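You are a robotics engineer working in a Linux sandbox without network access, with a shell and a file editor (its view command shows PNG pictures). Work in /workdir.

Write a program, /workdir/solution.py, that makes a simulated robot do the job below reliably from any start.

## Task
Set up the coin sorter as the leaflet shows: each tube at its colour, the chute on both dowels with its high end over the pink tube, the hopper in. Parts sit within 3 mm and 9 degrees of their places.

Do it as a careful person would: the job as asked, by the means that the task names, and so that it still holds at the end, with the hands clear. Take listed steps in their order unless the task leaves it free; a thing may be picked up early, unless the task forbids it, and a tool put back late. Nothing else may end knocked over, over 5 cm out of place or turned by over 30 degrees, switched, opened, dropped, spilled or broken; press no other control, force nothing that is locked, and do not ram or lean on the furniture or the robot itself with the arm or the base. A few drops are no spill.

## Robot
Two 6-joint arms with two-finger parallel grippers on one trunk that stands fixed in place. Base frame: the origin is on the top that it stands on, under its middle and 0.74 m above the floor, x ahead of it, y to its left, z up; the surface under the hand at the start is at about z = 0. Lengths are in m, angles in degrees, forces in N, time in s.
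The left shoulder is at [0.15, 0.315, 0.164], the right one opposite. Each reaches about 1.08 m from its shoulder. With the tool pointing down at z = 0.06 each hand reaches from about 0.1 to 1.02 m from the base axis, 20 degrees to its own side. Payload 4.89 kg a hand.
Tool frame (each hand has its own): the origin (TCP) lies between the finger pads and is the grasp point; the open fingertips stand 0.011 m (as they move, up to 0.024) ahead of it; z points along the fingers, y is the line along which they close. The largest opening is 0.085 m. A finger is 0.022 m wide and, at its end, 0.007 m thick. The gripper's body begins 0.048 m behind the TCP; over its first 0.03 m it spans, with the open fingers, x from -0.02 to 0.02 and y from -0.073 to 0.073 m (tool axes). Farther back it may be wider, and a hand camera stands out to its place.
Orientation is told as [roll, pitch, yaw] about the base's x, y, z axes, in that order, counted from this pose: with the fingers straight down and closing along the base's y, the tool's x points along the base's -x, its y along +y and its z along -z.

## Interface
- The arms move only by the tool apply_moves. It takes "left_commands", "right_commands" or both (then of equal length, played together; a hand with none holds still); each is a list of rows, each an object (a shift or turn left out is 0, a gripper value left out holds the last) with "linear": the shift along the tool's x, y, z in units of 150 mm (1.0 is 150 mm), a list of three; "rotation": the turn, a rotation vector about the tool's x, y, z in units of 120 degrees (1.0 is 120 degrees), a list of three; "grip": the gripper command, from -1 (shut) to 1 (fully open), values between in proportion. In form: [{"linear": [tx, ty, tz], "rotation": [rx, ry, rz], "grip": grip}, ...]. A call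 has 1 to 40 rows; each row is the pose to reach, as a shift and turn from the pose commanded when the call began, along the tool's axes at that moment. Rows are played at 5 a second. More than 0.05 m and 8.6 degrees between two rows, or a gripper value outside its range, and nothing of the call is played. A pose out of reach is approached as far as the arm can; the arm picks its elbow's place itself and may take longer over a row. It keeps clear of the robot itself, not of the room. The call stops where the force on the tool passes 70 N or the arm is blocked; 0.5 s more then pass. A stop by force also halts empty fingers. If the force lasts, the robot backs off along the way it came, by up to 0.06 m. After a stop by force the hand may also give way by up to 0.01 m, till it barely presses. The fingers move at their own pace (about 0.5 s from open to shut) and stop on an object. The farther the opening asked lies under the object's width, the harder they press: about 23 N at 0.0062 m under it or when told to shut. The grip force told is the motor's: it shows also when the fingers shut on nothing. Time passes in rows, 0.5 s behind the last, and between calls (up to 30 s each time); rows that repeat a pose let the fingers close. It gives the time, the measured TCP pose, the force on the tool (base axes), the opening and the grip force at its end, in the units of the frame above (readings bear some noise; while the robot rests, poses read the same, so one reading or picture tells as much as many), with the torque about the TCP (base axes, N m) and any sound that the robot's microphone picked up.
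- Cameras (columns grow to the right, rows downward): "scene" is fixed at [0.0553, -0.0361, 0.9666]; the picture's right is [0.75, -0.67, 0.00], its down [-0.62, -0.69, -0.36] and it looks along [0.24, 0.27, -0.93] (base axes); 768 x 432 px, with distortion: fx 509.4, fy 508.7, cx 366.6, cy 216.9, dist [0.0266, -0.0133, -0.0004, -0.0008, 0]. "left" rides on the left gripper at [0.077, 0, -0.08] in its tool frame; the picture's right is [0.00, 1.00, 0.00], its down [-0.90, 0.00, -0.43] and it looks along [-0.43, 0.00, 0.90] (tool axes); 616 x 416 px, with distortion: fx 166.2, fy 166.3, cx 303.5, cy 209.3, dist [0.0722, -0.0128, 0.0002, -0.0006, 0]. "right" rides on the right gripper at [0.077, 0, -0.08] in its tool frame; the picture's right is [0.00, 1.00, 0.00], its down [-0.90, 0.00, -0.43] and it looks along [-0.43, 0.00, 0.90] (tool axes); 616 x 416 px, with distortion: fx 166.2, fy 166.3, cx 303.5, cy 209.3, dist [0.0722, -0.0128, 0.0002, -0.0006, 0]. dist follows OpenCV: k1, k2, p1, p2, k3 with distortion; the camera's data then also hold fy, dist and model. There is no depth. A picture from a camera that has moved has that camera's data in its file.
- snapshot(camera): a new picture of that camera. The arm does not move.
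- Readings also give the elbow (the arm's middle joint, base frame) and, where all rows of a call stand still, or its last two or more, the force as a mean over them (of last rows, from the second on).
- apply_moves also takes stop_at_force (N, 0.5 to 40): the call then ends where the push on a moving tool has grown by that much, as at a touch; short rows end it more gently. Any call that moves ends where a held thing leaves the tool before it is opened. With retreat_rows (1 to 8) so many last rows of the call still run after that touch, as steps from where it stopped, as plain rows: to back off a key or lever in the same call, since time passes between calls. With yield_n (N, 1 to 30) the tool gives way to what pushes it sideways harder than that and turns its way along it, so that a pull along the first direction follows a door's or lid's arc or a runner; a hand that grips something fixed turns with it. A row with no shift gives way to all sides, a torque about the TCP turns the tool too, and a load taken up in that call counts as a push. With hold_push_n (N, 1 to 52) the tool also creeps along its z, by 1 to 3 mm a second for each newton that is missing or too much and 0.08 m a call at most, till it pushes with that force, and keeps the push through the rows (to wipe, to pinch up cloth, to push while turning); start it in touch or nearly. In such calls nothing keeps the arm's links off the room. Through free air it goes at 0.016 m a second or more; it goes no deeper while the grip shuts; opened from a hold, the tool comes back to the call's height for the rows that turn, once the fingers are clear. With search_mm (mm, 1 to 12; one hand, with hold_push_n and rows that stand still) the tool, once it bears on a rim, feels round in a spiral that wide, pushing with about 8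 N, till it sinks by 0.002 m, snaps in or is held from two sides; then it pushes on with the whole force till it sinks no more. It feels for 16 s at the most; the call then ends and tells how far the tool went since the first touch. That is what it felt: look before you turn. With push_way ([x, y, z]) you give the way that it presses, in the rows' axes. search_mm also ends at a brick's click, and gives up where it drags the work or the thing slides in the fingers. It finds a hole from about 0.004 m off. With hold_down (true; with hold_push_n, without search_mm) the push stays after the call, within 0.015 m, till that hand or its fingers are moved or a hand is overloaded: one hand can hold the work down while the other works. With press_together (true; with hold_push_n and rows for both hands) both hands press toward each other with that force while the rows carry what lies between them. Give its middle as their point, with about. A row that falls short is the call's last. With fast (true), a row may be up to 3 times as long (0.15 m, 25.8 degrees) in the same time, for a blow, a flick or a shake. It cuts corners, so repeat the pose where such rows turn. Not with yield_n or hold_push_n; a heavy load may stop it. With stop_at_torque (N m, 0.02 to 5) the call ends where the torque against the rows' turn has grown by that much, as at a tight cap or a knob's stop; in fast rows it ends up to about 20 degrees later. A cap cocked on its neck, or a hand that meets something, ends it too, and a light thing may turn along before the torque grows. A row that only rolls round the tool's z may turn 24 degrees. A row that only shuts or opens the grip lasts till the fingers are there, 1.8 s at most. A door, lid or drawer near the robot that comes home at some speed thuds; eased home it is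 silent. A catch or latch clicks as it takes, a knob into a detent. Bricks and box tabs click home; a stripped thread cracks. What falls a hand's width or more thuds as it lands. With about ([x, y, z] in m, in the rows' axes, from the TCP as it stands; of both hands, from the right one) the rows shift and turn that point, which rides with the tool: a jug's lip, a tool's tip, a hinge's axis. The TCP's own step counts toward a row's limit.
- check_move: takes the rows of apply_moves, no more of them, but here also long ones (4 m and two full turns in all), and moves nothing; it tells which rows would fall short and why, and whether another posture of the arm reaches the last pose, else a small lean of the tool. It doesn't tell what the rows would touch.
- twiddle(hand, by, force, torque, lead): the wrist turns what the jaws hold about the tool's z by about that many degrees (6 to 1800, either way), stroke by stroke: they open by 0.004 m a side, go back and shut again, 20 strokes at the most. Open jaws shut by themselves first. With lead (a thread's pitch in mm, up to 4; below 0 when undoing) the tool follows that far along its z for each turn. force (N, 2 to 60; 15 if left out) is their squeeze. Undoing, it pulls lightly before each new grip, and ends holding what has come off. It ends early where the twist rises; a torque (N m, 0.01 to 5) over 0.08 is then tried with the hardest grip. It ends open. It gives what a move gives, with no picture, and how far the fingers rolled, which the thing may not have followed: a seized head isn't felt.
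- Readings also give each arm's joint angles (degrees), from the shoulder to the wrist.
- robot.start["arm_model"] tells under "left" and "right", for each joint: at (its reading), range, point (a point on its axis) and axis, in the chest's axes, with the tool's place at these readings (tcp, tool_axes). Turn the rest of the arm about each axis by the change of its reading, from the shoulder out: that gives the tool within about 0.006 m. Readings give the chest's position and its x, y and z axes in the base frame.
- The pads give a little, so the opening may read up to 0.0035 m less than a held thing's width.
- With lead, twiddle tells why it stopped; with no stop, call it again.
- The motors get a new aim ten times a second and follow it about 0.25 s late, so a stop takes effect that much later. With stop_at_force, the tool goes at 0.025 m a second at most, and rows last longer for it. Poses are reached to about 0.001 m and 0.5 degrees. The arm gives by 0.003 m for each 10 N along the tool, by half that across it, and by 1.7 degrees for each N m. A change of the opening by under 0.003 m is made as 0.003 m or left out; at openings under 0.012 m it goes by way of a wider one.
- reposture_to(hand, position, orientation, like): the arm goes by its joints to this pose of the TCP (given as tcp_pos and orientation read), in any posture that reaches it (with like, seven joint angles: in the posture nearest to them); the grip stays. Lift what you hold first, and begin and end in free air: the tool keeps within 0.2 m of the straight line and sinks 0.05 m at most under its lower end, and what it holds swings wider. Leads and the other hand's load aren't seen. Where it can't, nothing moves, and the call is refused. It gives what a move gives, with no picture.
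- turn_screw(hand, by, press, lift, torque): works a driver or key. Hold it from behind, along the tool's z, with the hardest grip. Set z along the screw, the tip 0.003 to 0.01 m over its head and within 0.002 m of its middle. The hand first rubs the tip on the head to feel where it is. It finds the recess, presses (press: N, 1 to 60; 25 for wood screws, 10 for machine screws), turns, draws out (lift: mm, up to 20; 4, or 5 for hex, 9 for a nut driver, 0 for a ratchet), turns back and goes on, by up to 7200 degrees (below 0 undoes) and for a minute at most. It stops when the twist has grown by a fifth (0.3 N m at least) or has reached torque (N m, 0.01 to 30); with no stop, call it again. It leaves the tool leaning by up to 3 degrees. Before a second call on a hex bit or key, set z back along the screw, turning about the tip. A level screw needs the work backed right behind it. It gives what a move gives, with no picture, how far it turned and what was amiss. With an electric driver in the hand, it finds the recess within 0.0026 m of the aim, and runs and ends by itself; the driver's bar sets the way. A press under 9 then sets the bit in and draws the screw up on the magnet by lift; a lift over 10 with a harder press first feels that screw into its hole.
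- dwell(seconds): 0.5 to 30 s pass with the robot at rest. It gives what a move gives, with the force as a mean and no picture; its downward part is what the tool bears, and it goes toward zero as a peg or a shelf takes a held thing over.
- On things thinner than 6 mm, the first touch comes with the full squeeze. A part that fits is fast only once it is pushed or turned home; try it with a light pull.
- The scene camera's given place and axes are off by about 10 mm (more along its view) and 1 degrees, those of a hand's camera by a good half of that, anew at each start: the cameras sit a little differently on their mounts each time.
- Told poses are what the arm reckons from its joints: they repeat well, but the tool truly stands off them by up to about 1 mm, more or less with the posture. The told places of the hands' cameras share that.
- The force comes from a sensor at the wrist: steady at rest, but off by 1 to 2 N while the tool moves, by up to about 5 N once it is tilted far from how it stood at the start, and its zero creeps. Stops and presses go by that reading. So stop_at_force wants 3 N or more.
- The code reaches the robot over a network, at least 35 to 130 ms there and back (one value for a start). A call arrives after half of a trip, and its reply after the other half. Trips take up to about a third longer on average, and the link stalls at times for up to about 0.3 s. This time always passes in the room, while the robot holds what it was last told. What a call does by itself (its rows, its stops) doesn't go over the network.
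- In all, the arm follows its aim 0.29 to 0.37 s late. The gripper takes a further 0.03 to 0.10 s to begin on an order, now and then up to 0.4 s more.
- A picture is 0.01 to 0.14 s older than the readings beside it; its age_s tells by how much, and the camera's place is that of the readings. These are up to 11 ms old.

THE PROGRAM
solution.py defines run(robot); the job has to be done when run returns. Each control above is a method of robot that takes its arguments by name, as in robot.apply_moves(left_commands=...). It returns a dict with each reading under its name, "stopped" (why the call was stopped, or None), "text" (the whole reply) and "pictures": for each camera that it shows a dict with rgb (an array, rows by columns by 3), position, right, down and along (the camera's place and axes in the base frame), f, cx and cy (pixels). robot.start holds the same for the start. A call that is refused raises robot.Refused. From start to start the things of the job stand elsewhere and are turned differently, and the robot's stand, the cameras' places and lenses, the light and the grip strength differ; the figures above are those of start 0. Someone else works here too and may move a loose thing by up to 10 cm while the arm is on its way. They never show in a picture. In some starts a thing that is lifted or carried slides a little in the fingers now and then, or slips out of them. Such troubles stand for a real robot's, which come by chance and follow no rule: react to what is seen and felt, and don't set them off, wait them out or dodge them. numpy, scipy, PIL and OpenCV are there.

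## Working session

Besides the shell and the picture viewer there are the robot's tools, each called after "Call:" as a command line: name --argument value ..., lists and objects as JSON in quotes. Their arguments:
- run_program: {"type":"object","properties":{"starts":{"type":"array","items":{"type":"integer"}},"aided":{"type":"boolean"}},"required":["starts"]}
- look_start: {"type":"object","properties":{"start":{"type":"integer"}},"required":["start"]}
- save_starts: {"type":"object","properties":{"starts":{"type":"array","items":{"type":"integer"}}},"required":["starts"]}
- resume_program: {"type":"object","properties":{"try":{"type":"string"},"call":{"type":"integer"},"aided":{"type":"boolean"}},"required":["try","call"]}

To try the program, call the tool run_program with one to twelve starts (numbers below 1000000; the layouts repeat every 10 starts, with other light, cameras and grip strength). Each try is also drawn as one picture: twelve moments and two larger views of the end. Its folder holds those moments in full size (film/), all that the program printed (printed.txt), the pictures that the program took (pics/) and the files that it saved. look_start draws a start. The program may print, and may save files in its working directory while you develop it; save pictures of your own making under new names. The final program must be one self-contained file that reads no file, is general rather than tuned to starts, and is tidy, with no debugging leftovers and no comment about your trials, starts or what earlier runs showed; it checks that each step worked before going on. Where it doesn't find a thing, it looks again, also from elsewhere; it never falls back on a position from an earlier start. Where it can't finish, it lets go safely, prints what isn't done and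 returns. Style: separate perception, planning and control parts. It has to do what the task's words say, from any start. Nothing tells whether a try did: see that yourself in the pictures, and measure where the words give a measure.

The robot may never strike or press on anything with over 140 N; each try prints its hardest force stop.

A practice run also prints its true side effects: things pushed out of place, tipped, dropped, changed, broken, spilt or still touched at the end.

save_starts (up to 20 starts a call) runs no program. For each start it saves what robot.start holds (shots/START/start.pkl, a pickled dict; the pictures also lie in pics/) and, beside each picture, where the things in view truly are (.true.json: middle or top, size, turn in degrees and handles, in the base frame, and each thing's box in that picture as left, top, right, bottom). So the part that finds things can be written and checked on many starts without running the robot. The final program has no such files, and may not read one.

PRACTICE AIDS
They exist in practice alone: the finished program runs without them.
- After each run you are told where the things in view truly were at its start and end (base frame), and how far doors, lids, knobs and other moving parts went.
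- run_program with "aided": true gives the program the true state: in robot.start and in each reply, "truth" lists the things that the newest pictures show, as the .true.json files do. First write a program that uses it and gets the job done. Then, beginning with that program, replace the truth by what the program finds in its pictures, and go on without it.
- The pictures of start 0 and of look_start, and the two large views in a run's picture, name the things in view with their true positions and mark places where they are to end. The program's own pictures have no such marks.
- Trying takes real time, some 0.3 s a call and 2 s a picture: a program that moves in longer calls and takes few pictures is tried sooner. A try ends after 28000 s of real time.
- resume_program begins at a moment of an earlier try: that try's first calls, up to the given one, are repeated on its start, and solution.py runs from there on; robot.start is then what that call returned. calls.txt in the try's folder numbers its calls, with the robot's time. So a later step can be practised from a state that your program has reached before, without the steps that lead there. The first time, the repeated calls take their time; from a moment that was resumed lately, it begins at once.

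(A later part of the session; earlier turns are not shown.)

```bash
cd /workdir; for r in 022 023 024; do echo == $r; grep -v "stop_at_force\|askew none\| sits .* tube True" runs/${r}_*/trace.txt | awk '/DROPPED/{f=1} /^hopper/{f=0} f' | cut -c1-170 | head -48; done
```

```text
== 022
DROPPED chute 14 16 [0.315 0.21  0.192]
Trouble: dropped.
chute
     askew c0.62 s0.07 m0.23 err 261.3 91.6 117.8 yaw -66.28 tilt 11.1/90 at [0.235, 0.21, 0.036]
     askew c0.70 s0.51 m0.57 err 1.1 1.3 0.9 yaw 0.07 tilt 90.5/90 at [0.235, 0.21, 0.036]
   [242] find chute 2 True c0.47 s0.19 m0.23 err 43.6 6.0 -13.0 yaw 23.31 tilt 90.0/90 at [0.235, 0.21, 0.036] -> err 1.1 1.3 0.9 yaw 0.07 tilt 90.5/90 at [0.235, 0.21, 0
   [252] find chute 3 True c0.67 s0.18 m0.32 err 45.1 -13.0 -13.4 yaw 15.45 tilt 90.0/90 at [0.235, 0.21, 0.036] -> err 0.9 1.7 0.9 yaw -0.06 tilt 90.6/90 at [0.235, 0.21
   [258] confirm base True c0.91 s0.57 m0.79 err 0.4 0.6 0.6 yaw -0.20
   approach chute right cost 8.8 tilt 1/0 RELAY 18s
   [262] find chute 1 False c0.72 s0.20 m0.36 err 62.7 -53.6 10.0 yaw 41.65 tilt 0.0/90 at [0.235, 0.21, 0.036]  3.0s
   [262] confirm chute True c0.52 s0.43 m0.38 err -0.1 1.0 0.8 yaw -0.01 tilt 90.5/90 at [0.235, 0.21, 0.036]
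   [265] confirm chute True c0.62 s0.48 m0.48 err -0.4 1.3 1.0 yaw -0.15 tilt 90.5/90 at [0.235, 0.21, 0.036]
   [269] held chute c0.69 s0.42 m0.50 err 0.1 1.0 0.4 yaw 0.06 tilt 90.1/90 at [0.235, 0.21, 0.102] slid [-0.1  0.2  0.1]
   [273] held chute c0.53 s0.55 m0.45 err 0.4 0.5 0.3 yaw -0.19 tilt 89.8/90 at [0.16, 0.309, 0.088] slid [0. 0. 0.]
   let go chute over seat -59.7
   [278] find chute 1 False c0.49 s0.45 m0.37 err -0.1 1.3 0.0 yaw 0.36 tilt 90.0/89 at [0.159, 0.309, 0.023]  3.4s
   [278] confirm chute True c0.49 s0.45 m0.37 err -0.1 1.3 0.0 yaw 0.37 tilt 90.0/89 at [0.159, 0.309, 0.023]
chute
   [286] confirm base True c0.89 s0.55 m0.76 err 0.4 0.4 0.6 yaw -0.19
   approach chute right cost 8.5 tilt 45/45 RELAY 7s
   [290] confirm chute True c0.61 s0.47 m0.47 err 0.2 0.8 0.3 yaw 0.32 tilt 89.9/89 at [0.159, 0.309, 0.023]
   [293] confirm chute True c0.62 s0.45 m0.47 err 0.4 0.8 0.2 yaw 0.34 tilt 89.9/89 at [0.159, 0.309, 0.023]
   [297] held chute c0.53 s0.41 m0.37 err 0.4 0.6 0.3 yaw 0.26 tilt 90.2/89 at [0.159, 0.309, 0.088] slid [0. 0. 0.]
   [302] held chute c0.61 s0.58 m0.53 err 0.3 0.7 -0.1 yaw -0.09 tilt 0.6/1 slid [ 0.8  0.4 -0.6]
   let go chute over seat -84.0
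   [307] confirm chute True c0.77 s0.57 m0.66 err 0.6 0.1 0.4 yaw -0.02
chute
   [315] confirm base True c0.90 s0.55 m0.77 err 0.4 0.6 0.5 yaw -0.14
   approach chute right cost 0.3 tilt 0/0 seat 4s
   [319] confirm chute True c0.81 s0.60 m0.73 err 0.3 0.1 0.3 yaw -0.14
   [322] confirm chute True c0.74 s0.40 m0.52 err -0.2 -0.1 0.1 yaw -0.05
   [326] held chute c0.73 s0.43 m0.53 err -0.2 -0.5 0.8 yaw 0.12 tilt 1.3/0 slid [ 0.1 -1.5 -1.2]
   [329] held chute c0.74 s0.37 m0.49 err -0.6 -0.2 1.1 yaw 0.70 tilt 0.4/2 slid [ 0.  0. -0.]
   [329] confirm base True c0.74 s0.54 m0.62 err 0.9 0.7 0.5 yaw -0.35
   [333] held chute c0.74 s0.35 m0.48 err -0.5 -0.3 1.0 yaw -0.27 tilt 0.3/1 slid [ 0.  0. -0.]
   let go chute over seat 1.9
   [338] sits chute True c0.83 s0.48 m0.64 err -0.2 0.6 0.4 yaw -0.48
== 023
DROPPED chute 30 32 [0.277 0.205 0.191]
Trouble: dropped.
chute
     askew c0.64 s0.18 m0.31 err 42.9 0.3 12.4 yaw 15.44 tilt 82.1/77 at [0.25, 0.208, 0.032]
   [250] find chute 2 True c0.81 s0.25 m0.44 err 6.9 -0.3 -8.9 yaw -0.30 tilt 90.0/77 at [0.25, 0.208, 0.032]  27.2s
     askew c0.75 s0.34 m0.48 err 1.0 0.1 -0.8 yaw -1.06 tilt 83.1/77 at [0.25, 0.208, 0.032]
   [260] find chute 3 True c0.81 s0.23 m0.43 err 9.2 0.6 -9.1 yaw -0.86 tilt 90.0/77 at [0.25, 0.208, 0.032] -> err 7.9 0.3 -8.9 yaw -0.34 tilt 90.1/77 at [0.25, 0.208, 0
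Trouble: no hand can bring the chute to its place.
chute
     askew c0.79 s0.40 m0.55 err 8.0 -1.4 3.3 yaw -0.62 tilt 98.5/77 at [0.25, 0.208, 0.032]
   [268] find chute 2 True c0.82 s0.28 m0.48 err 5.7 1.3 -9.0 yaw -2.49 tilt 90.0/77 at [0.25, 0.208, 0.032]  30.6s
     askew c0.77 s0.33 m0.49 err 1.4 0.5 -0.7 yaw -1.07 tilt 83.2/77 at [0.25, 0.208, 0.032]
   [278] find chute 3 True c0.80 s0.24 m0.43 err 5.3 1.9 -8.8 yaw -2.68 tilt 90.0/77 at [0.25, 0.208, 0.032]  22.8s
Trouble: no hand can bring the chute to its place.
chute
     askew c0.66 s0.09 m0.26 err 166.1 -38.3 106.1 yaw 69.85 tilt 18.1/77 at [0.25, 0.208, 0.032]
     askew c0.76 s0.45 m0.57 err -0.6 -0.6 0.8 yaw -0.40 tilt 77.1/77 at [0.25, 0.208, 0.032]
   [286] find chute 2 True c0.81 s0.29 m0.48 err 8.0 -0.2 -9.0 yaw -0.30 tilt 90.0/77 at [0.25, 0.208, 0.032] -> err -0.6 -0.6 0.8 yaw -0.40 tilt 77.1/77 at [0.25, 0.208,
     askew c0.66 s0.20 m0.33 err -6.5 -0.6 19.3 yaw -7.60 tilt 88.3/77 at [0.25, 0.208, 0.032]
     askew c0.73 s0.35 m0.48 err 2.3 0.4 -0.8 yaw -0.89 tilt 86.0/77 at [0.25, 0.208, 0.032]
   [296] find chute 3 True c0.76 s0.25 m0.42 err 4.2 1.5 -8.9 yaw 1.42 tilt 90.0/77 at [0.25, 0.208, 0.032]  21.7s
Trouble: no hand can bring the chute to its place.
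chute
     askew c0.77 s0.42 m0.55 err 8.7 -2.8 4.5 yaw -0.25 tilt 99.4/77 at [0.25, 0.208, 0.032]
   [304] find chute 2 True c0.80 s0.29 m0.48 err 7.8 -0.3 -9.0 yaw -0.31 tilt 90.0/77 at [0.25, 0.208, 0.032]  27.2s
     askew c0.58 s0.27 m0.33 err 39.3 -9.5 2.5 yaw 15.74 tilt 87.2/77 at [0.25, 0.208, 0.032]
     askew c0.76 s0.34 m0.49 err 0.8 0.5 -1.0 yaw -1.17 tilt 82.4/77 at [0.25, 0.208, 0.032]
   [314] find chute 3 True c0.76 s0.31 m0.46 err 5.5 1.7 -9.0 yaw 0.67 tilt 90.0/77 at [0.25, 0.208, 0.032]  21.6s
Trouble: no hand can bring the chute to its place.
chute
     askew c0.66 s0.07 m0.24 err 164.9 -11.6 84.8 yaw 66.72 tilt 10.5/77 at [0.25, 0.208, 0.032]
     askew c0.75 s0.47 m0.57 err -0.8 -0.9 0.1 yaw -0.34 tilt 77.0/77 at [0.25, 0.208, 0.032]
   [322] find chute 2 True c0.80 s0.31 m0.49 err 7.9 -0.9 -9.0 yaw -0.31 tilt 90.0/77 at [0.25, 0.208, 0.032]  28.0s
     askew c0.70 s0.39 m0.49 err 8.9 1.0 3.7 yaw -0.02 tilt 104.1/77 at [0.25, 0.208, 0.032]
   [332] find chute 3 True c0.75 s0.32 m0.47 err 2.4 0.6 -8.9 yaw -0.47 tilt 90.0/77 at [0.25, 0.208, 0.032]  22.1s
   approach chute left cost 13.4 tilt 0/0 RELAY 36s
   [336] find chute 1 False c0.65 s0.28 m0.38 err 0.6 0.7 -8.9 yaw 0.60 tilt 90.0/77 at [0.25, 0.208, 0.032]  3.1s
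   [336] confirm chute False c0.69 s0.18 m0.33 err 2.5 0.6 -8.9 yaw -0.50 tilt 90.0/77 at [0.25, 0.208, 0.032]
Trouble: the chute is not where it was.
chute
     askew c0.78 s0.44 m0.57 err 9.0 -3.3 4.1 yaw -0.27 tilt 99.4/77 at [0.25, 0.208, 0.032]
   [345] find chute 2 True c0.78 s0.33 m0.49 err 2.8 0.7 -8.9 yaw -0.31 tilt 90.0/77 at [0.25, 0.208, 0.032]  27.2s
   [355] find chute 3 True c0.79 s0.21 m0.40 err 5.2 4.5 -8.8 yaw -2.25 tilt 90.0/77 at [0.25, 0.208, 0.032] -> err 2.6 0.6 -8.8 yaw -0.47 tilt 90.0/77 at [0.25, 0.208, 0
   approach chute left cost 14.1 tilt 0/0 RELAY 32s
   [359] find chute 1 False c0.79 s0.10 m0.31 err -41.3 147.6 14.0 yaw -105.90 tilt 0.0/77 at [0.25, 0.208, 0.032]  2.9s
   [359] confirm chute False c0.64 s0.19 m0.31 err 2.5 0.6 -8.8 yaw -0.47 tilt 90.0/77 at [0.25, 0.208, 0.032]
Trouble: the chute is not where it was.
chute
== 024
DROPPED chute 17 32 [0.349 0.265 0.171]
Trouble: dropped.
chute
     askew c0.74 s0.66 m0.71 err -2.1 0.5 0.9 yaw -0.26 tilt 90.6/90 at [0.373, 0.238, 0.048]
   [274] find chute 2 True c0.71 s0.23 m0.38 err 5.6 -1.0 -25.0 yaw 4.60 tilt 90.0/90 at [0.373, 0.238, 0.048] -> err -2.1 0.5 0.9 yaw -0.26 tilt 90.6/90 at [0.373, 0.238
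     askew c0.73 s0.56 m0.63 err -1.0 0.4 -0.3 yaw -0.36 tilt 90.5/90 at [0.373, 0.238, 0.048]
   [284] find chute 3 True c0.74 s0.23 m0.39 err -1.6 4.1 -24.9 yaw 0.56 tilt 90.0/90 at [0.373, 0.238, 0.048] -> err -1.2 0.4 0.3 yaw -0.39 tilt 90.6/90 at [0.373, 0.238
   approach chute right cost 9.7 tilt 11/0 RELAY 31s
   [291] confirm chute True c0.73 s0.62 m0.68 err -1.3 -0.1 -0.0 yaw -0.35 tilt 90.6/90 at [0.373, 0.238, 0.048]
   [294] confirm chute True c0.64 s0.68 m0.63 err -1.4 -0.7 -0.0 yaw -0.49 tilt 90.6/90 at [0.373, 0.238, 0.048]
   [298] held chute c0.66 s0.50 m0.53 err -0.4 0.7 -1.1 yaw -0.60 tilt 90.8/91 at [0.372, 0.238, 0.111] slid [-1.7  1.7  0.1]
   [301] held chute c0.64 s0.43 m0.47 err 0.0 0.7 -1.0 yaw -0.27 tilt 90.0/90 at [0.34, 0.429, 0.089] slid [ 0.  0. -0.]
   let go chute over seat -61.2
   [306] confirm chute True c0.65 s0.48 m0.51 err -1.5 0.9 0.1 yaw -0.34 tilt 90.0/89 at [0.341, 0.431, 0.023]
chute
   [313] confirm base True c0.81 s0.58 m0.72 err -0.7 -0.3 -0.3 yaw -0.37
   approach chute left cost 8.9 tilt 45/45 RELAY 10s
   [320] confirm chute True c0.62 s0.41 m0.44 err -1.8 -0.1 -0.1 yaw -0.57 tilt 89.9/89 at [0.341, 0.431, 0.023]
   [323] confirm chute True c0.65 s0.42 m0.47 err -1.7 0.0 -0.1 yaw -0.59 tilt 89.9/89 at [0.341, 0.431, 0.023]
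   [327] held chute c0.63 s0.39 m0.43 err -1.6 0.0 -0.8 yaw -0.51 tilt 90.0/89 at [0.341, 0.431, 0.088] slid [ 0.  0. -0.]
   [331] held chute c0.64 s0.34 m0.41 err -1.3 0.3 -0.7 yaw -0.05 tilt 0.3/1 slid [ 0.  0. -0.]
   let go chute over seat -83.3
   [336] confirm chute True c0.74 s0.47 m0.57 err -0.9 0.2 -0.5 yaw 0.03
chute
   [344] confirm base True c0.88 s0.54 m0.74 err -1.0 -0.2 -0.1 yaw -0.53
   approach chute left cost 0.7 tilt 0/0 seat 3s
   [348] confirm chute True c0.84 s0.62 m0.77 err -0.9 -0.3 -0.2 yaw -0.07
   [351] confirm chute True c0.75 s0.38 m0.51 err -1.0 -0.5 -0.3 yaw -0.08
   [355] held chute c0.74 s0.40 m0.52 err -0.7 -0.7 -0.6 yaw -0.04 slid [-0.  0. -0.]
   [358] held chute c0.74 s0.44 m0.55 err -0.8 0.5 -2.5 yaw -0.70 tilt 0.4/1 slid [-0.4  1.9  0.6]
   [358] confirm base True c0.75 s0.53 m0.62 err -1.1 0.5 -0.3 yaw -0.62
   [362] held chute c0.73 s0.31 m0.45 err -0.9 -0.3 -1.3 yaw 0.04 slid [-0.1  3.7  0.6]
   let go chute over seat 0.1
   [367] sits chute True c0.82 s0.51 m0.67 err -0.7 0.3 -0.0 yaw -0.39
```

```bash
cd /workdir; wc -l src/*.py; cat src/a_geometry.py src/b_models.py
```

```text
  182 src/a_geometry.py
  382 src/b_models.py
  466 src/c_perception.py
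  351 src/d_planning.py
  204 src/e_control.py
  330 src/f_job.py
 1915 total
"""Sets up the coin sorter: five tubes at their colours, the chute on its dowels, the hopper in.

The file has these parts: geometry, models, perception, planning, control and the job itself.
Poses are 4 x 4 matrices in the base frame, lengths are in metres and angles in degrees.
"""
from collections import Counter, namedtuple
from copy import copy
from functools import cached_property, lru_cache
from itertools import islice, product

import cv2
import numpy as np
from scipy.spatial import ConvexHull
from scipy.spatial.transform import Rotation

# ======================================================================================
# Geometry
# ======================================================================================

AHEAD, LEFT, UP = np.eye(3)
TOOL_DOWN = np.diag([-1.0, 1.0, -1.0, 1.0])


def frame(rotation=np.eye(3), position=(0, 0, 0)):
    rotation, position = np.asarray(rotation, float), np.asarray(position, float)
    pose = np.zeros(np.broadcast_shapes(rotation.shape[:-2], position.shape[:-1]) + (4, 4))
    pose[..., :3, :3], pose[..., :3, 3], pose[..., 3, 3] = rotation, position, 1
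    return pose


def shift(x=0.0, y=0.0, z=0.0):
    return frame(position=np.stack(np.broadcast_arrays(x, y, z), -1))


def motion(step):
    """The pose of a shift and a rotation vector, given as six numbers (or rows of six)."""
    step = np.asarray(step, float)
    return frame(Rotation.from_rotvec(step[..., 3:], degrees=True).as_matrix(), step[..., :3])


def turn(axis, angle):
    return motion(np.multiply.outer(angle, np.r_[0, 0, 0, axis]))


def step_of(pose):
    rotation = Rotation.from_matrix(pose[..., :3, :3]).as_rotvec(degrees=True)
    return np.concatenate([pose[..., :3, 3], rotation], -1)


def invert(pose):
    return np.linalg.inv(pose)


def place_of(pose):
    return pose[..., :3, 3]


def carry(pose, points):
    """Points given in a pose's own frame, in the outer frame; one set for each pose."""
    points = np.asarray(points, float)
    if pose.ndim == 2:
        return points @ pose[:3, :3].T + pose[:3, 3]
    return points @ pose[:, :3, :3].transpose(0, 2, 1) + pose[:, None, :3, 3]


def dot(a, b):
    return np.sum(a * b, -1)


def length(vectors):
    return np.sqrt(dot(vectors, vectors))


def unit(vectors):
    vectors = np.asarray(vectors, float)
    return vectors / np.maximum(length(vectors), 1e-12)[..., None]


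def angle_between(a, b):
    return np.degrees(np.arccos(np.clip(dot(unit(a), unit(b)), -1, 1)))


def bearing(vectors):
    return np.degrees(np.arctan2(vectors[..., 1], vectors[..., 0]))


def wrap(angles):
    return (angles + 180) % 360 - 180


def tilt_of(pose):
    return angle_between(pose[..., :3, 2], UP)


def gap(a, b):
    """Distance and angle between two poses."""
    step = step_of(invert(a) @ b)
    return length(step[..., :3]), length(step[..., 3:])


def swing(a, b):
    """The shortest turn that takes direction a to direction b."""
    return turn(unit(np.cross(a, b) + 1e-9 * np.cross(a, (0.6, 0.8, 0))), angle_between(a, b))


def straight(a, b, pitch, angle=7.0):
    """Evenly spaced poses after a, up to b."""
    step = step_of(invert(a) @ b)
    count = int(np.ceil(max(length(step[:3]) / pitch, length(step[3:]) / angle, 1)))
    return a @ motion(np.arange(1, count + 1)[:, None] / count * step)


def ring(radius, z, count=12, x=0.0, y=0.0):
    angles = np.arange(count) * 2 * np.pi / count
    return np.c_[x + radius * np.cos(angles), y + radius * np.sin(angles), np.full(count, z)]


def grid(xs, ys, zs):
    return np.array(list(product(*map(np.atleast_1d, (xs, ys, zs)))), float)


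def both(value):
    return -value, value


class Solid:
    """The convex hull of some corners, for collision and line-of-sight tests."""

    BEVELS = unit(np.delete(grid(*[(-1, 0, 1)] * 3), 13, 0))

    def __init__(self, *corners):
        self.corners = np.vstack(corners)
        self.faces = np.unique(ConvexHull(self.corners).equations[:, :3].round(4) + 0.0, axis=0)
        self.planes = np.vstack([self.faces, self.BEVELS])
        self.offsets = (self.corners @ self.planes.T).max(0)

    @classmethod
    def box(cls, xs, ys, zs):
        return cls(grid(xs, ys, zs))

    @classmethod
    def rod(cls, a, b, radius):
        axis = np.subtract(b, a)
        return cls(ring(radius, 0), ring(radius, length(axis))).at(shift(*a) @ swing(UP, axis))

    def at(self, pose):
        moved, rotation = copy(self), pose[:3, :3].T
        moved.corners = carry(pose, self.corners)
        moved.faces, moved.planes = self.faces @ rotation, self.planes @ rotation
        moved.offsets = self.offsets + moved.planes @ place_of(pose)
        return moved

    def skin(self, pitch=0.009):
        """Points spread over the surface."""
        points = []
        for triangle in self.corners[ConvexHull(self.corners).simplices]:
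            count = int(length(triangle - np.roll(triangle, 1, 0)).max() / pitch) + 2
            a, b = np.triu_indices(count)
            points.append(np.c_[a, b - a, count - 1 - b] / (count - 1) @ triangle)
        points = np.vstack(points)
        return np.vstack([self.corners, points[np.unique(points // pitch, axis=0, return_index=True)[1]]])

    def distance(self, points):
        """A close lower bound of the points' signed distance from the surface."""
        return (points @ self.planes.T - self.offsets).max(-1)

    def entry(self, eye, rays, growth=0.0):
        """The multiple of each ray at which it enters the solid; infinite where it misses."""
        height = eye @ self.faces.T - self.offsets[:len(self.faces)] - growth
        sinking = 1e-12 - rays @ self.faces.T
        crossing = height / sinking
        enter = np.where(sinking > 0, crossing, 0).max(-1)
        leave = np.where(sinking > 0, np.inf, crossing).min(-1)
        return np.where(leave > enter, enter, np.inf)


def hidden(solids, eye, points, growth=0.0):
    rays = points - eye
    result = np.zeros(rays.shape[:-1], bool)
    for solid in solids:
        result |= solid.entry(eye, rays, growth) < 1
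    return result


# ======================================================================================
# Models of the things and of the gripper
# ======================================================================================

COLOURS = ("pink", "yellow", "green", "blue", "purple")
TONES = COLOURS + ("table", "wood", "card", "grey", "print", "light", "dark", "any", "ridge")

Edges = namedtuple("Edges", "points along inward tone")
Patch = namedtuple("Patch", "tone wanted weight points")
Grasp = namedtuple("Grasp", "pose width")


def line(a, b, inward, tone, count=8):
    """Samples of a straight edge that has the tone on its inward side."""
    a, b = np.asarray(a, float), np.asarray(b, float)
    points = a + (np.arange(count)[:, None] + 0.8) / (count + 0.6) * (b - a)
    return Edges(points, np.tile(unit(b - a), (count, 1)), np.tile(inward, (count, 1)), np.full(count, TONES.index(tone)))


def arc(centre, radius, tone, outward=-1.0, upward=0.0, span=(-180, 180), count=16):
    angles = np.radians(span[0] + (np.arange(count) + 0.5) / count * (span[1] - span[0]))
    radial = np.c_[np.cos(angles), np.sin(angles), np.zeros(count)]
    return Edges(centre + radius * radial, np.cross(UP, radial), outward * radial + upward * UP,
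                 np.full(count, TONES.index(tone)))


def border(corners, tone, pitch):
    middle = np.mean(corners, 0)
    return [line(a, b, middle - (a + b) / 2, tone, max(3, int(length(b - a) / pitch)))
            for a, b in zip(corners, np.roll(corners, 1, 0))]


def rectangle(xs, ys, z):
    return grid(xs, ys, z)[[0, 1, 3, 2]]


def flanks(radius, heights, half_angle, tone, count):
    """The two lines along which a cylinder is seen against its background."""
    sides = [carry(turn(UP, angle), AHEAD) for angle in both(half_angle)]
    return [line(radius * side + heights[0] * UP, radius * side + heights[1] * UP, -side, tone, count) for side in sides]


def joined(edges):
    return Edges(*map(np.concatenate, zip(*edges)))


def moved_edges(pose, edges):
    rotation = pose[:3, :3].T
    return Edges(carry(pose, edges.points), edges.along @ rotation, edges.inward @ rotation, edges.tone)


class Shape:
    """What is known of a thing, in its own frame, which has its origin under its middle.

    body: solids that stand in the way; walls: solids that hide the thing's own features;
    patches: where its colours are and are not; grasps: tool poses for holding it, each with its width there;
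    stands: upright poses of rest; falls: those it may have after a fall; lays: those it can be laid down in.
    """

    name = ""
    is_round = False
    body = walls = patches = grasps = falls = lays = ()
    stands = (np.eye(4),)
    edges = None

    def outline(self, eye):
        return self.edges

    def gripped(self, opening):
        """The thing as it looks between the fingers."""
        return self

    def facing(self, pose, eye):
        """The pose, a round thing spun so that its x axis looks at the eye."""
        if not self.is_round:
            return pose
        return pose @ turn(UP, bearing(np.einsum("...ji,...j", pose[..., :3, :3], eye - place_of(pose))))

    def movement(self, before, after):
        """The motion between two poses, a round thing's spin left out."""
        if not self.is_round:
            return after @ invert(before)
        turned = swing(before[:3, 2], after[:3, 2])
        return shift(*carry(after, self.middle)) @ turned @ shift(*-carry(before, self.middle))

    @cached_property
    def skin(self):
        return np.vstack([solid.skin() for solid in self.body])

    @cached_property
    def middle(self):
        return np.r_[0, 0, self.skin[:, 2].max() / 2]

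    @cached_property
    def radius_round(self):
        return length(self.skin - self.middle).max()


def grasp(height, lean, depth, width):
    """A hold on the point at a height on a thing's axis, which lies `depth` ahead of the TCP."""
    return Grasp(shift(z=height) @ lean @ TOOL_DOWN @ shift(z=-depth), width)


class Tube(Shape):
    is_round = True
    HEIGHT, BAND = 0.060, (0.026, 0.054)

    def __init__(self, colour, radius):
        self.name, self.colour, self.radius = f"{colour} tube", colour, radius
        self.body = [Solid.rod((0, 0, 0), self.HEIGHT * UP, radius)]
        lying = shift(z=radius) @ turn(LEFT, 90)
        self.stands, self.lays = (np.eye(4), shift(z=Holder.FLOOR)), (lying,)
        self.falls = (lying, shift(z=Holder.TOP) @ lying, shift(z=Base.TOP) @ lying, shift(z=self.HEIGHT) @ turn(LEFT, 180),
                      shift(z=Holder.TOP), shift(z=Base.FLOOR), shift(z=Base.TOP))
        self.grasps = [grasp(0.042, turn(LEFT, pitch), 0.013, 2 * radius) for pitch in (0, -15, 15, -30, 30)]
        self.grasps += [grasp(0.030, turn(LEFT, pitch), 0.034 - radius, 2 * radius) for pitch in (-45, 45, -135, 135)]
        self.grasps += [grasp(height, turn(LEFT, pitch), 0.0267 - radius, 2 * radius)
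                        for height, pitch in product((0.030, 0.015, 0.045, 0.002, 0.058), both(90))]
        self.grasps += [grasp(0.030, turn(AHEAD, roll) @ shift(aside), 0.0213 - radius, self.HEIGHT)
                        for aside, roll in product((0, -0.004, 0.004, -0.008, 0.008), both(90))]
        front = ring(0.8 * radius, 0, 6)[[-1, 0, 1]]
        self.patches = [
            Patch(colour, True, 1.0, np.vstack([front + z * UP for z in (0.031, 0.040, 0.049)])),
            Patch(colour, True, 0.2, grid(0.3 * radius, both(0.3 * radius), 0.002)),
            Patch(colour, False, 0.5, grid(0, radius + 0.005, (0.030, 0.040, 0.050))),
            Patch(colour, False, 0.5, grid(0, -radius - 0.005, (0.030, 0.040, 0.050))),
            Patch(colour, False, 0.5, grid(both(radius + 0.003), 0, (-0.008, 0.066))),
            Patch(colour, False, 0.2, grid(radius, both(0.3 * radius), (0.017, 0.059))),
            Patch("table", False, 0.4, np.vstack([front + z * UP for z in (0.013, 0.020)]))]

    def outline(self, eye):
        radius, (low, high) = self.radius, self.BAND
        edges = [arc(self.HEIGHT * UP, radius - 0.001, "ridge", count=24)]
        half = np.degrees(np.arccos(radius / max(eye[0], radius)))
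        if half > 50:
            front = both(half - 12)
            edges += flanks(radius, self.BAND, half, self.colour, 7)
            edges += [arc(low * UP, radius, self.colour, 0, 1, front, 12),
                      arc(high * UP, radius, self.colour, 0, -1, front, 12)]
        if abs(eye[2] - self.HEIGHT / 2) < eye[0]:
            edges += flanks(radius, (0.004, low), half, "any", 6) + [arc(0.003 * UP, radius, self.colour, 0, -1, both(60), 8)]
        floor = both(max(half, 50)) if eye[2] > 0 else both(180)
        return joined(edges + [arc(0.0015 * UP, radius, "any", span=floor, count=12)])


class Hopper(Shape):
    name, is_round, squash = "hopper", True, 0.0
    RADIUS, BORE, NECK = 0.0294, 0.027, 0.0163
    HEIGHT, HEM, BAND, SHOULDER, COLLAR = 0.055, 0.049, 0.0435, 0.041, 0.012

    def __init__(self):
        self.body = [Solid(ring(self.NECK, 0), ring(self.RADIUS, self.SHOULDER), ring(self.RADIUS, self.HEIGHT))]
        lying = turn(LEFT, 90 - np.degrees(np.arctan2(self.RADIUS - self.NECK, self.SHOULDER))) @ shift(-self.NECK)
        self.falls = lying, shift(z=self.HEIGHT) @ turn(LEFT, 180)
        self.lays = (shift(z=self.RADIUS) @ turn(LEFT, 90),)
        self.grasps = [grasp(0.047, turn(LEFT, pitch), 0.003, 2 * self.RADIUS)
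                       for pitch in (0, -15, 15, -30, 30, -45, 45, -75, 75)]
        self.grasps += [grasp(0.038, turn(LEFT, pitch), 0.009, 2 * self.RADIUS) for pitch in both(135)]
        self.patches = [Patch("blue", True, 0.4, half) for half in np.split(ring(0.026, 0.048, 16), 4)]
        self.patches += [Patch("blue", True, 0.4, np.vstack([ring(0.019, 0.022, 6), ring(0.016, 0.006, 6)])),
                         Patch("blue", False, 0.5, grid(0, 0.035, (0.030, 0.042, 0.055))),
                         Patch("blue", False, 0.5, grid(0, -0.035, (0.030, 0.042, 0.055))),
                         Patch("blue", False, 0.5, grid(both(0.036), both(0.01), (-0.01, 0.062)))]

    def outline(self, eye):
        half = np.degrees(np.arccos(self.RADIUS / max(eye[0], self.RADIUS)))
        near, far = both(half), (half + 10, 350 - half)
        edges = [arc(self.HEIGHT * UP, self.RADIUS, "blue", span=far, count=24),
                 arc(self.HEM * UP, self.BORE, "any", span=(120, 240), count=10)]
        if half > 45:
            edges += flanks(self.RADIUS, (self.BAND, self.HEIGHT), half, "blue", 4)
            edges += [arc(self.HEIGHT * UP, self.BORE, "any", span=near), arc(self.BAND * UP, self.RADIUS, "any", span=near)]
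        if eye[0] - self.NECK > 0.4 * abs(eye[2]):
            edges.append(arc(0 * UP, self.NECK, "blue", span=both(50), count=12))
        else:
            edges.append(arc(0 * UP, self.NECK - 0.001, "blue", 1))
        edges = joined(edges)
        return edges._replace(points=edges.points * (1 + self.squash / 4, 1 - self.squash, 1))

    def gripped(self, opening):
        squashed = copy(self)
        squashed.squash = max(1 - (opening + 0.001) / (2 * self.RADIUS), 0)
        return squashed


class Base(Shape):
    name = "base"
    TOP, FLOOR, POST, DOWEL, SPAN = 0.030, 0.018, 0.084, 0.102, 0.130
    HOLES = -0.052 + 0.036 * np.arange(5)
    RADII = 0.01055 + 0.0012 * np.arange(5)

    def __init__(self):
        posts = [rectangle(np.add(x, both(0.011)), both(0.020), self.POST) for x in both(self.SPAN)]
        self.walls = [Solid.box(both(0.145), both(0.045), (0, self.TOP))]
        self.walls += [Solid(top, top * (1, 1, 0)) for top in posts]
        self.walls += [Solid.rod((x, 0, self.POST), (x, 0, self.DOWEL), 0.004) for x in both(self.SPAN)]
        self.body = self.walls
        edges = border(rectangle(both(0.145), both(0.045), self.TOP), "light", 0.010)
        edges += [edge for top in posts for edge in border(top, "any", 0.006)]
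        edges += [line(corner, corner * (1, 1, 0.4), AHEAD, "any", 5) for top in posts for corner in top]
        self.patches = [Patch("wood", True, 1.0, grid(np.linspace(-0.1, 0.1, 6), (0.022, 0.036), self.TOP)),
                        Patch("wood", True, 1.0, grid(np.r_[-0.1, -0.08, self.HOLES + 0.018], -0.033, self.TOP)),
                        Patch("wood", False, 0.5, grid(np.linspace(-0.12, 0.12, 4), both(0.058), 0.01))]
        for colour, x, radius in zip(COLOURS, self.HOLES, self.RADII):
            edges += [arc((x, 0, self.TOP), radius, "dark"), arc((x, -0.031, self.TOP), 0.00625, colour, count=10)]
            self.patches.append(Patch(colour, True, 0.4, ring(0.002, self.TOP, 3, x, -0.031)))
        self.edges = joined(edges)


class Holder(Shape):
    name = "holder"
    TOP, FLOOR = 0.014, 0.005

    def __init__(self):
        self.body = self.walls = [Solid.box(both(0.135), both(0.024), (0, self.TOP))]
        self.edges = joined(border(rectangle(both(0.135), both(0.024), self.TOP), "light", 0.012))
        along = (-0.129, -0.081, -0.027, 0.027, 0.081, 0.129)
        self.patches = [Patch("wood", True, 1.0, grid(xs, both(0.015), self.TOP)) for xs in (along[:3], along[3:])]
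        self.patches += [Patch("wood", False, 0.7, grid(along, y, 0.005)) for y in both(0.036)]
        self.patches += [Patch("wood", False, 0.3, grid(x, both(0.012), 0.005)) for x in both(0.146)]


class Chute(Shape):
    name = "chute"
    END, HALF, INNER, PLATE, BALANCE, TOP, TAB = 0.1155, 0.02175, 0.01875, -0.092, -0.022, 0.092, 0.005

    def __init__(self):
        def brim(x, y):
            return np.array([x, y, 0.0555 - 0.288 * x])

        def wall(xs, ys):
            return Solid(grid(xs, ys, 0), [brim(x, y) for x in xs for y in ys])

        ends, plate = both(self.END), rectangle(np.add(self.PLATE, both(0.024)), both(0.024), self.TOP)
        tabs = [rectangle((side * self.END, side * 0.142), both(0.019), self.TAB) for side in both(1)]
        ramp = shift(z=0.038) @ turn(LEFT, np.degrees(np.arctan(0.26)))
        stretch = np.hypot(1, 0.26)
        holes = Base.HOLES * stretch
        boards = [Solid(plate, plate - 0.004 * UP)] + [Solid(tab, tab * (1, 1, 0)) for tab in tabs]
        self.body = [wall(ends, both(self.HALF))] + boards
        self.walls = boards + [wall(ends, (side * self.INNER, side * self.HALF)) for side in both(1)]
        self.walls += [wall((x, 0.974 * x), both(self.HALF)) for x in ends]
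        self.falls = self.lays = tuple(shift(z=0.023) @ turn(AHEAD, angle) for angle in both(90))
        self.grasps = [grasp(0.040, shift(self.BALANCE) @ turn(LEFT, pitch) @ turn(UP, 180), 0, 2 * self.HALF)
                       for pitch in (0, -15, 15, 30)]
        self.grasps += [grasp(0, shift(self.PLATE, 0, 0.090) @ turn(UP, spin) @ turn(LEFT, pitch), depth, 0.048)
                        for spin, (pitch, depth) in product(both(90), ((-45, 0.008), (45, 0.008), (-90, 0.006), (90, 0.006)))]
        for x, spin, roll, depth in product((-0.012, 0.03), (0, 180), both(90), (0.001, 0.0265)):
            height = brim(x - 0.011, 0)[2]
            self.grasps.append(grasp(height / 2, shift(x) @ turn(AHEAD, roll) @ turn(UP, spin), depth, height))

        edges = border(plate, "wood", 0.006) + [arc((self.PLATE, 0, self.TOP), 0.0185, "dark", count=20)]
        edges += [edge for tab in tabs for edge in border(tab, "any", 0.006)]
        edges += [arc((x, 0, self.TAB), 0.0044, "any", count=8) for x in both(Base.SPAN)]
        edges += [line(brim(self.END, -self.HALF), brim(self.END, self.HALF), -AHEAD, "any")]
        on_ramp = [arc((x, 0, 0), 0.008 + 0.00125 * i, "grey", 1) for i, x in enumerate(holes)]
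        for side in both(1):
            y, inward = side * self.HALF, -side * LEFT
            edges += [line(brim(-0.066, y), brim(self.END, y), inward, "any", 20),
                      line((-self.END, y, 0), (self.END, y, 0), UP, "any", 10),
                      line((-self.END, y, 0), brim(-self.END, y), AHEAD, "any", 6)]
            on_ramp.append(line((-0.066, side * self.INNER, 0), (0.112, side * self.INNER, 0), inward, "grey", 20))
        self.edges = joined(edges + [moved_edges(ramp, joined(on_ramp))])

        flank = [brim(x, 0) * (1, 1, share) for x in np.linspace(-0.1, 0.1, 5) for share in (0.25, 0.8)]
        self.patches = [
            Patch("wood", True, 1.0, grid(np.add(self.PLATE, both(0.019)), both(0.019), self.TOP)),
            Patch("wood", True, 0.4, grid(both(0.131), both(0.012), self.TAB)),
            Patch("grey", True, 1.0, carry(ramp, grid(holes - 0.018, (-0.012, 0, 0.012), 0))),
            Patch("grey", False, 0.5, carry(ramp, grid(holes, 0, 0))),
            Patch("card", True, 1.0, np.vstack([np.add(flank, y * LEFT) for y in both(self.HALF)]))]
        self.patches += [Patch("print", True, 0.4, grid(xs, both(self.HALF - 0.001), 0.0285))
                         for xs in np.split(np.linspace(-0.085, -0.005, 8), 2)]


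class Leaflet(Shape):
    name = "leaflet"

    def __init__(self):
        half, foot, slant = 0.21, 0.094, 0.297
        face = shift(y=-foot) @ turn(AHEAD, 63)
        self.body = [Solid(grid(both(half), both(foot + 0.003), 0), carry(face, grid(both(half), slant, both(0.006))))]
        self.edges = moved_edges(face, joined(border(rectangle(both(half), (0, slant), 0), "any", 0.015)))
        across = np.linspace(-0.18, 0.18, 7)
        blank = np.vstack([grid(across, (0.008, 0.148), 0), grid((-0.185, -0.085), (0.06, 0.1), 0), grid(0.14, (0.025, 0.105), 0)])
        drawn = np.vstack([grid((-0.03, 0, 0.03), (0.038, 0.07), 0), grid((0.11, 0.14, 0.17), 0.08, 0), grid((-0.15, -0.11), 0.18, 0)])
        self.patches = [Patch("grey", True, 1.0, carry(face, blank)), Patch("grey", False, 1.5, carry(face, drawn)),
                        Patch("grey", False, 1.0, grid(across, -foot - 0.012, 0))]
        for side in both(1):
            self.patches += [Patch("grey", True, 0.5, carry(face, grid(side * (half - 0.012), (0.01, 0.025), 0))),
                             Patch("grey", False, 0.7, grid(side * (half + 0.012), (-foot, 0.005 - foot), 0))]


BASE, HOLDER, CHUTE, HOPPER, LEAFLET = Base(), Holder(), Chute(), Hopper(), Leaflet()
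TUBES = [Tube(colour, 0.0103 + 0.0012 * i) for i, colour in enumerate(COLOURS)]

# Each part's place on the thing that bears it, how deep it sinks in to get there,
# and how far aside it has to be held for the camera to see past it.
Seat = namedtuple("Seat", "bearer pose depth aside", defaults=[0.0])
SEATS = {tube: Seat(BASE, shift(x, 0, Base.FLOOR), Base.TOP - Base.FLOOR) for tube, x in zip(TUBES[::-1], Base.HOLES[::-1])}
SEATS[CHUTE] = Seat(BASE, shift(z=Base.POST), Base.DOWEL - Base.POST, 0.07)
SEATS[HOPPER] = Seat(CHUTE, shift(Chute.PLATE, 0, Chute.TOP - Hopper.COLLAR) @ turn(UP, 180), Hopper.COLLAR)

FULL_OPENING = 0.085
CAMERA_MOUNT = shift(0.077, 0, -0.08) @ turn(UP, 90) @ turn(AHEAD, -25.55)
CAMERA_BODY = Solid(grid((0.062, 0.098), both(0.022), (-0.081, -0.12)), grid(0.035, both(0.02), (-0.115, -0.14)))


@lru_cache(maxsize=None)
def gripper_solids(opening):
    """Fingers and body in the tool frame, the camera left out."""
    half = opening / 2
    tip = np.sqrt(0.0575 ** 2 - (half - 0.005) ** 2) - 0.0335
    solids = [Solid.box(both(0.02), both(0.04), (-0.048, -0.095)), Solid.rod((0, 0, -0.08), (0, 0, -0.17), 0.04),
              Solid.box((-0.06, -0.035), both(0.02), (-0.082, -0.13))]
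    for side in both(1):
        def span(inner, outer):
            return side * (half + inner), side * (half + outer)

        solids += [Solid(grid(both(0.011), span(0, 0.007), tip), grid(both(0.011), span(0, 0.014), (tip - 0.006, tip - 0.0375))),
                   Solid(grid(both(0.0145), span(0.005, 0.03), tip - 0.036), grid(both(0.02), span(0, 0.014), tip - 0.052),
                         grid(both(0.0145), side * min(half + 0.055, 0.073), (-0.066, -0.088)),
                         grid(both(0.02), side * 0.013, -0.085))]
    return solids


@lru_cache(maxsize=None)
def gripper_skin(opening):
    return np.vstack([solid.skin() for solid in gripper_solids(opening)] + [CAMERA_BODY.skin()])


class Scene:
    """Where the things are believed to be, which parts are in their seats, and where the table is bare."""

    def __init__(self):
        self.poses = {}
        self.seated, self.lost = set(), {}
        self.clutter = []
        self.spots = np.zeros((0, 3))

    def solids(self, *left_out):
        return [solid.at(pose) for shape, pose in self.poses.items() if shape not in left_out for solid in shape.body]

    def middle(self, shape):
        return carry(self.poses[shape], shape.middle)

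    def touches(self, shape, other):
        skin = carry(invert(self.poses[other]) @ self.poses[shape], shape.skin)
        return min(solid.distance(skin).min() for solid in other.body) < 0.005

    def riders(self, shape):
        """The thing and all that is seated on it."""
        return [shape] + [rider for part in self.seated if SEATS[part].bearer is shape for rider in self.riders(part)]

    def put(self, shape, pose):
        for rider in self.riders(shape)[1:]:
            self.poses[rider] = pose @ invert(self.poses[shape]) @ self.poses[rider]
        self.poses[shape] = pose
        self.lost.pop(shape, None)

    def lose(self, shape, place):
        """Notes that a thing has to be looked for, starting at a place."""
        self.lost[shape] = np.array(place[:2])
        if shape is not BASE:
            for rider in self.riders(shape):
                self.lost[rider] = self.lost[shape]
                self.seated.discard(rider)
                self.poses.pop(rider, None)

    def settle(self, part):
        self.put(part, self.seat(part))
        self.seated.add(part)

    def seat(self, part):
        return self.poses[SEATS[part].bearer] @ SEATS[part].pose

    def is_at_seat(self, part, pose):
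        error = invert(self.seat(part)) @ pose
        turned = tilt_of(error) if part.is_round else length(step_of(error)[3:])
        return length(carry(error, part.middle) - part.middle) < 0.003 and turned < 6
```

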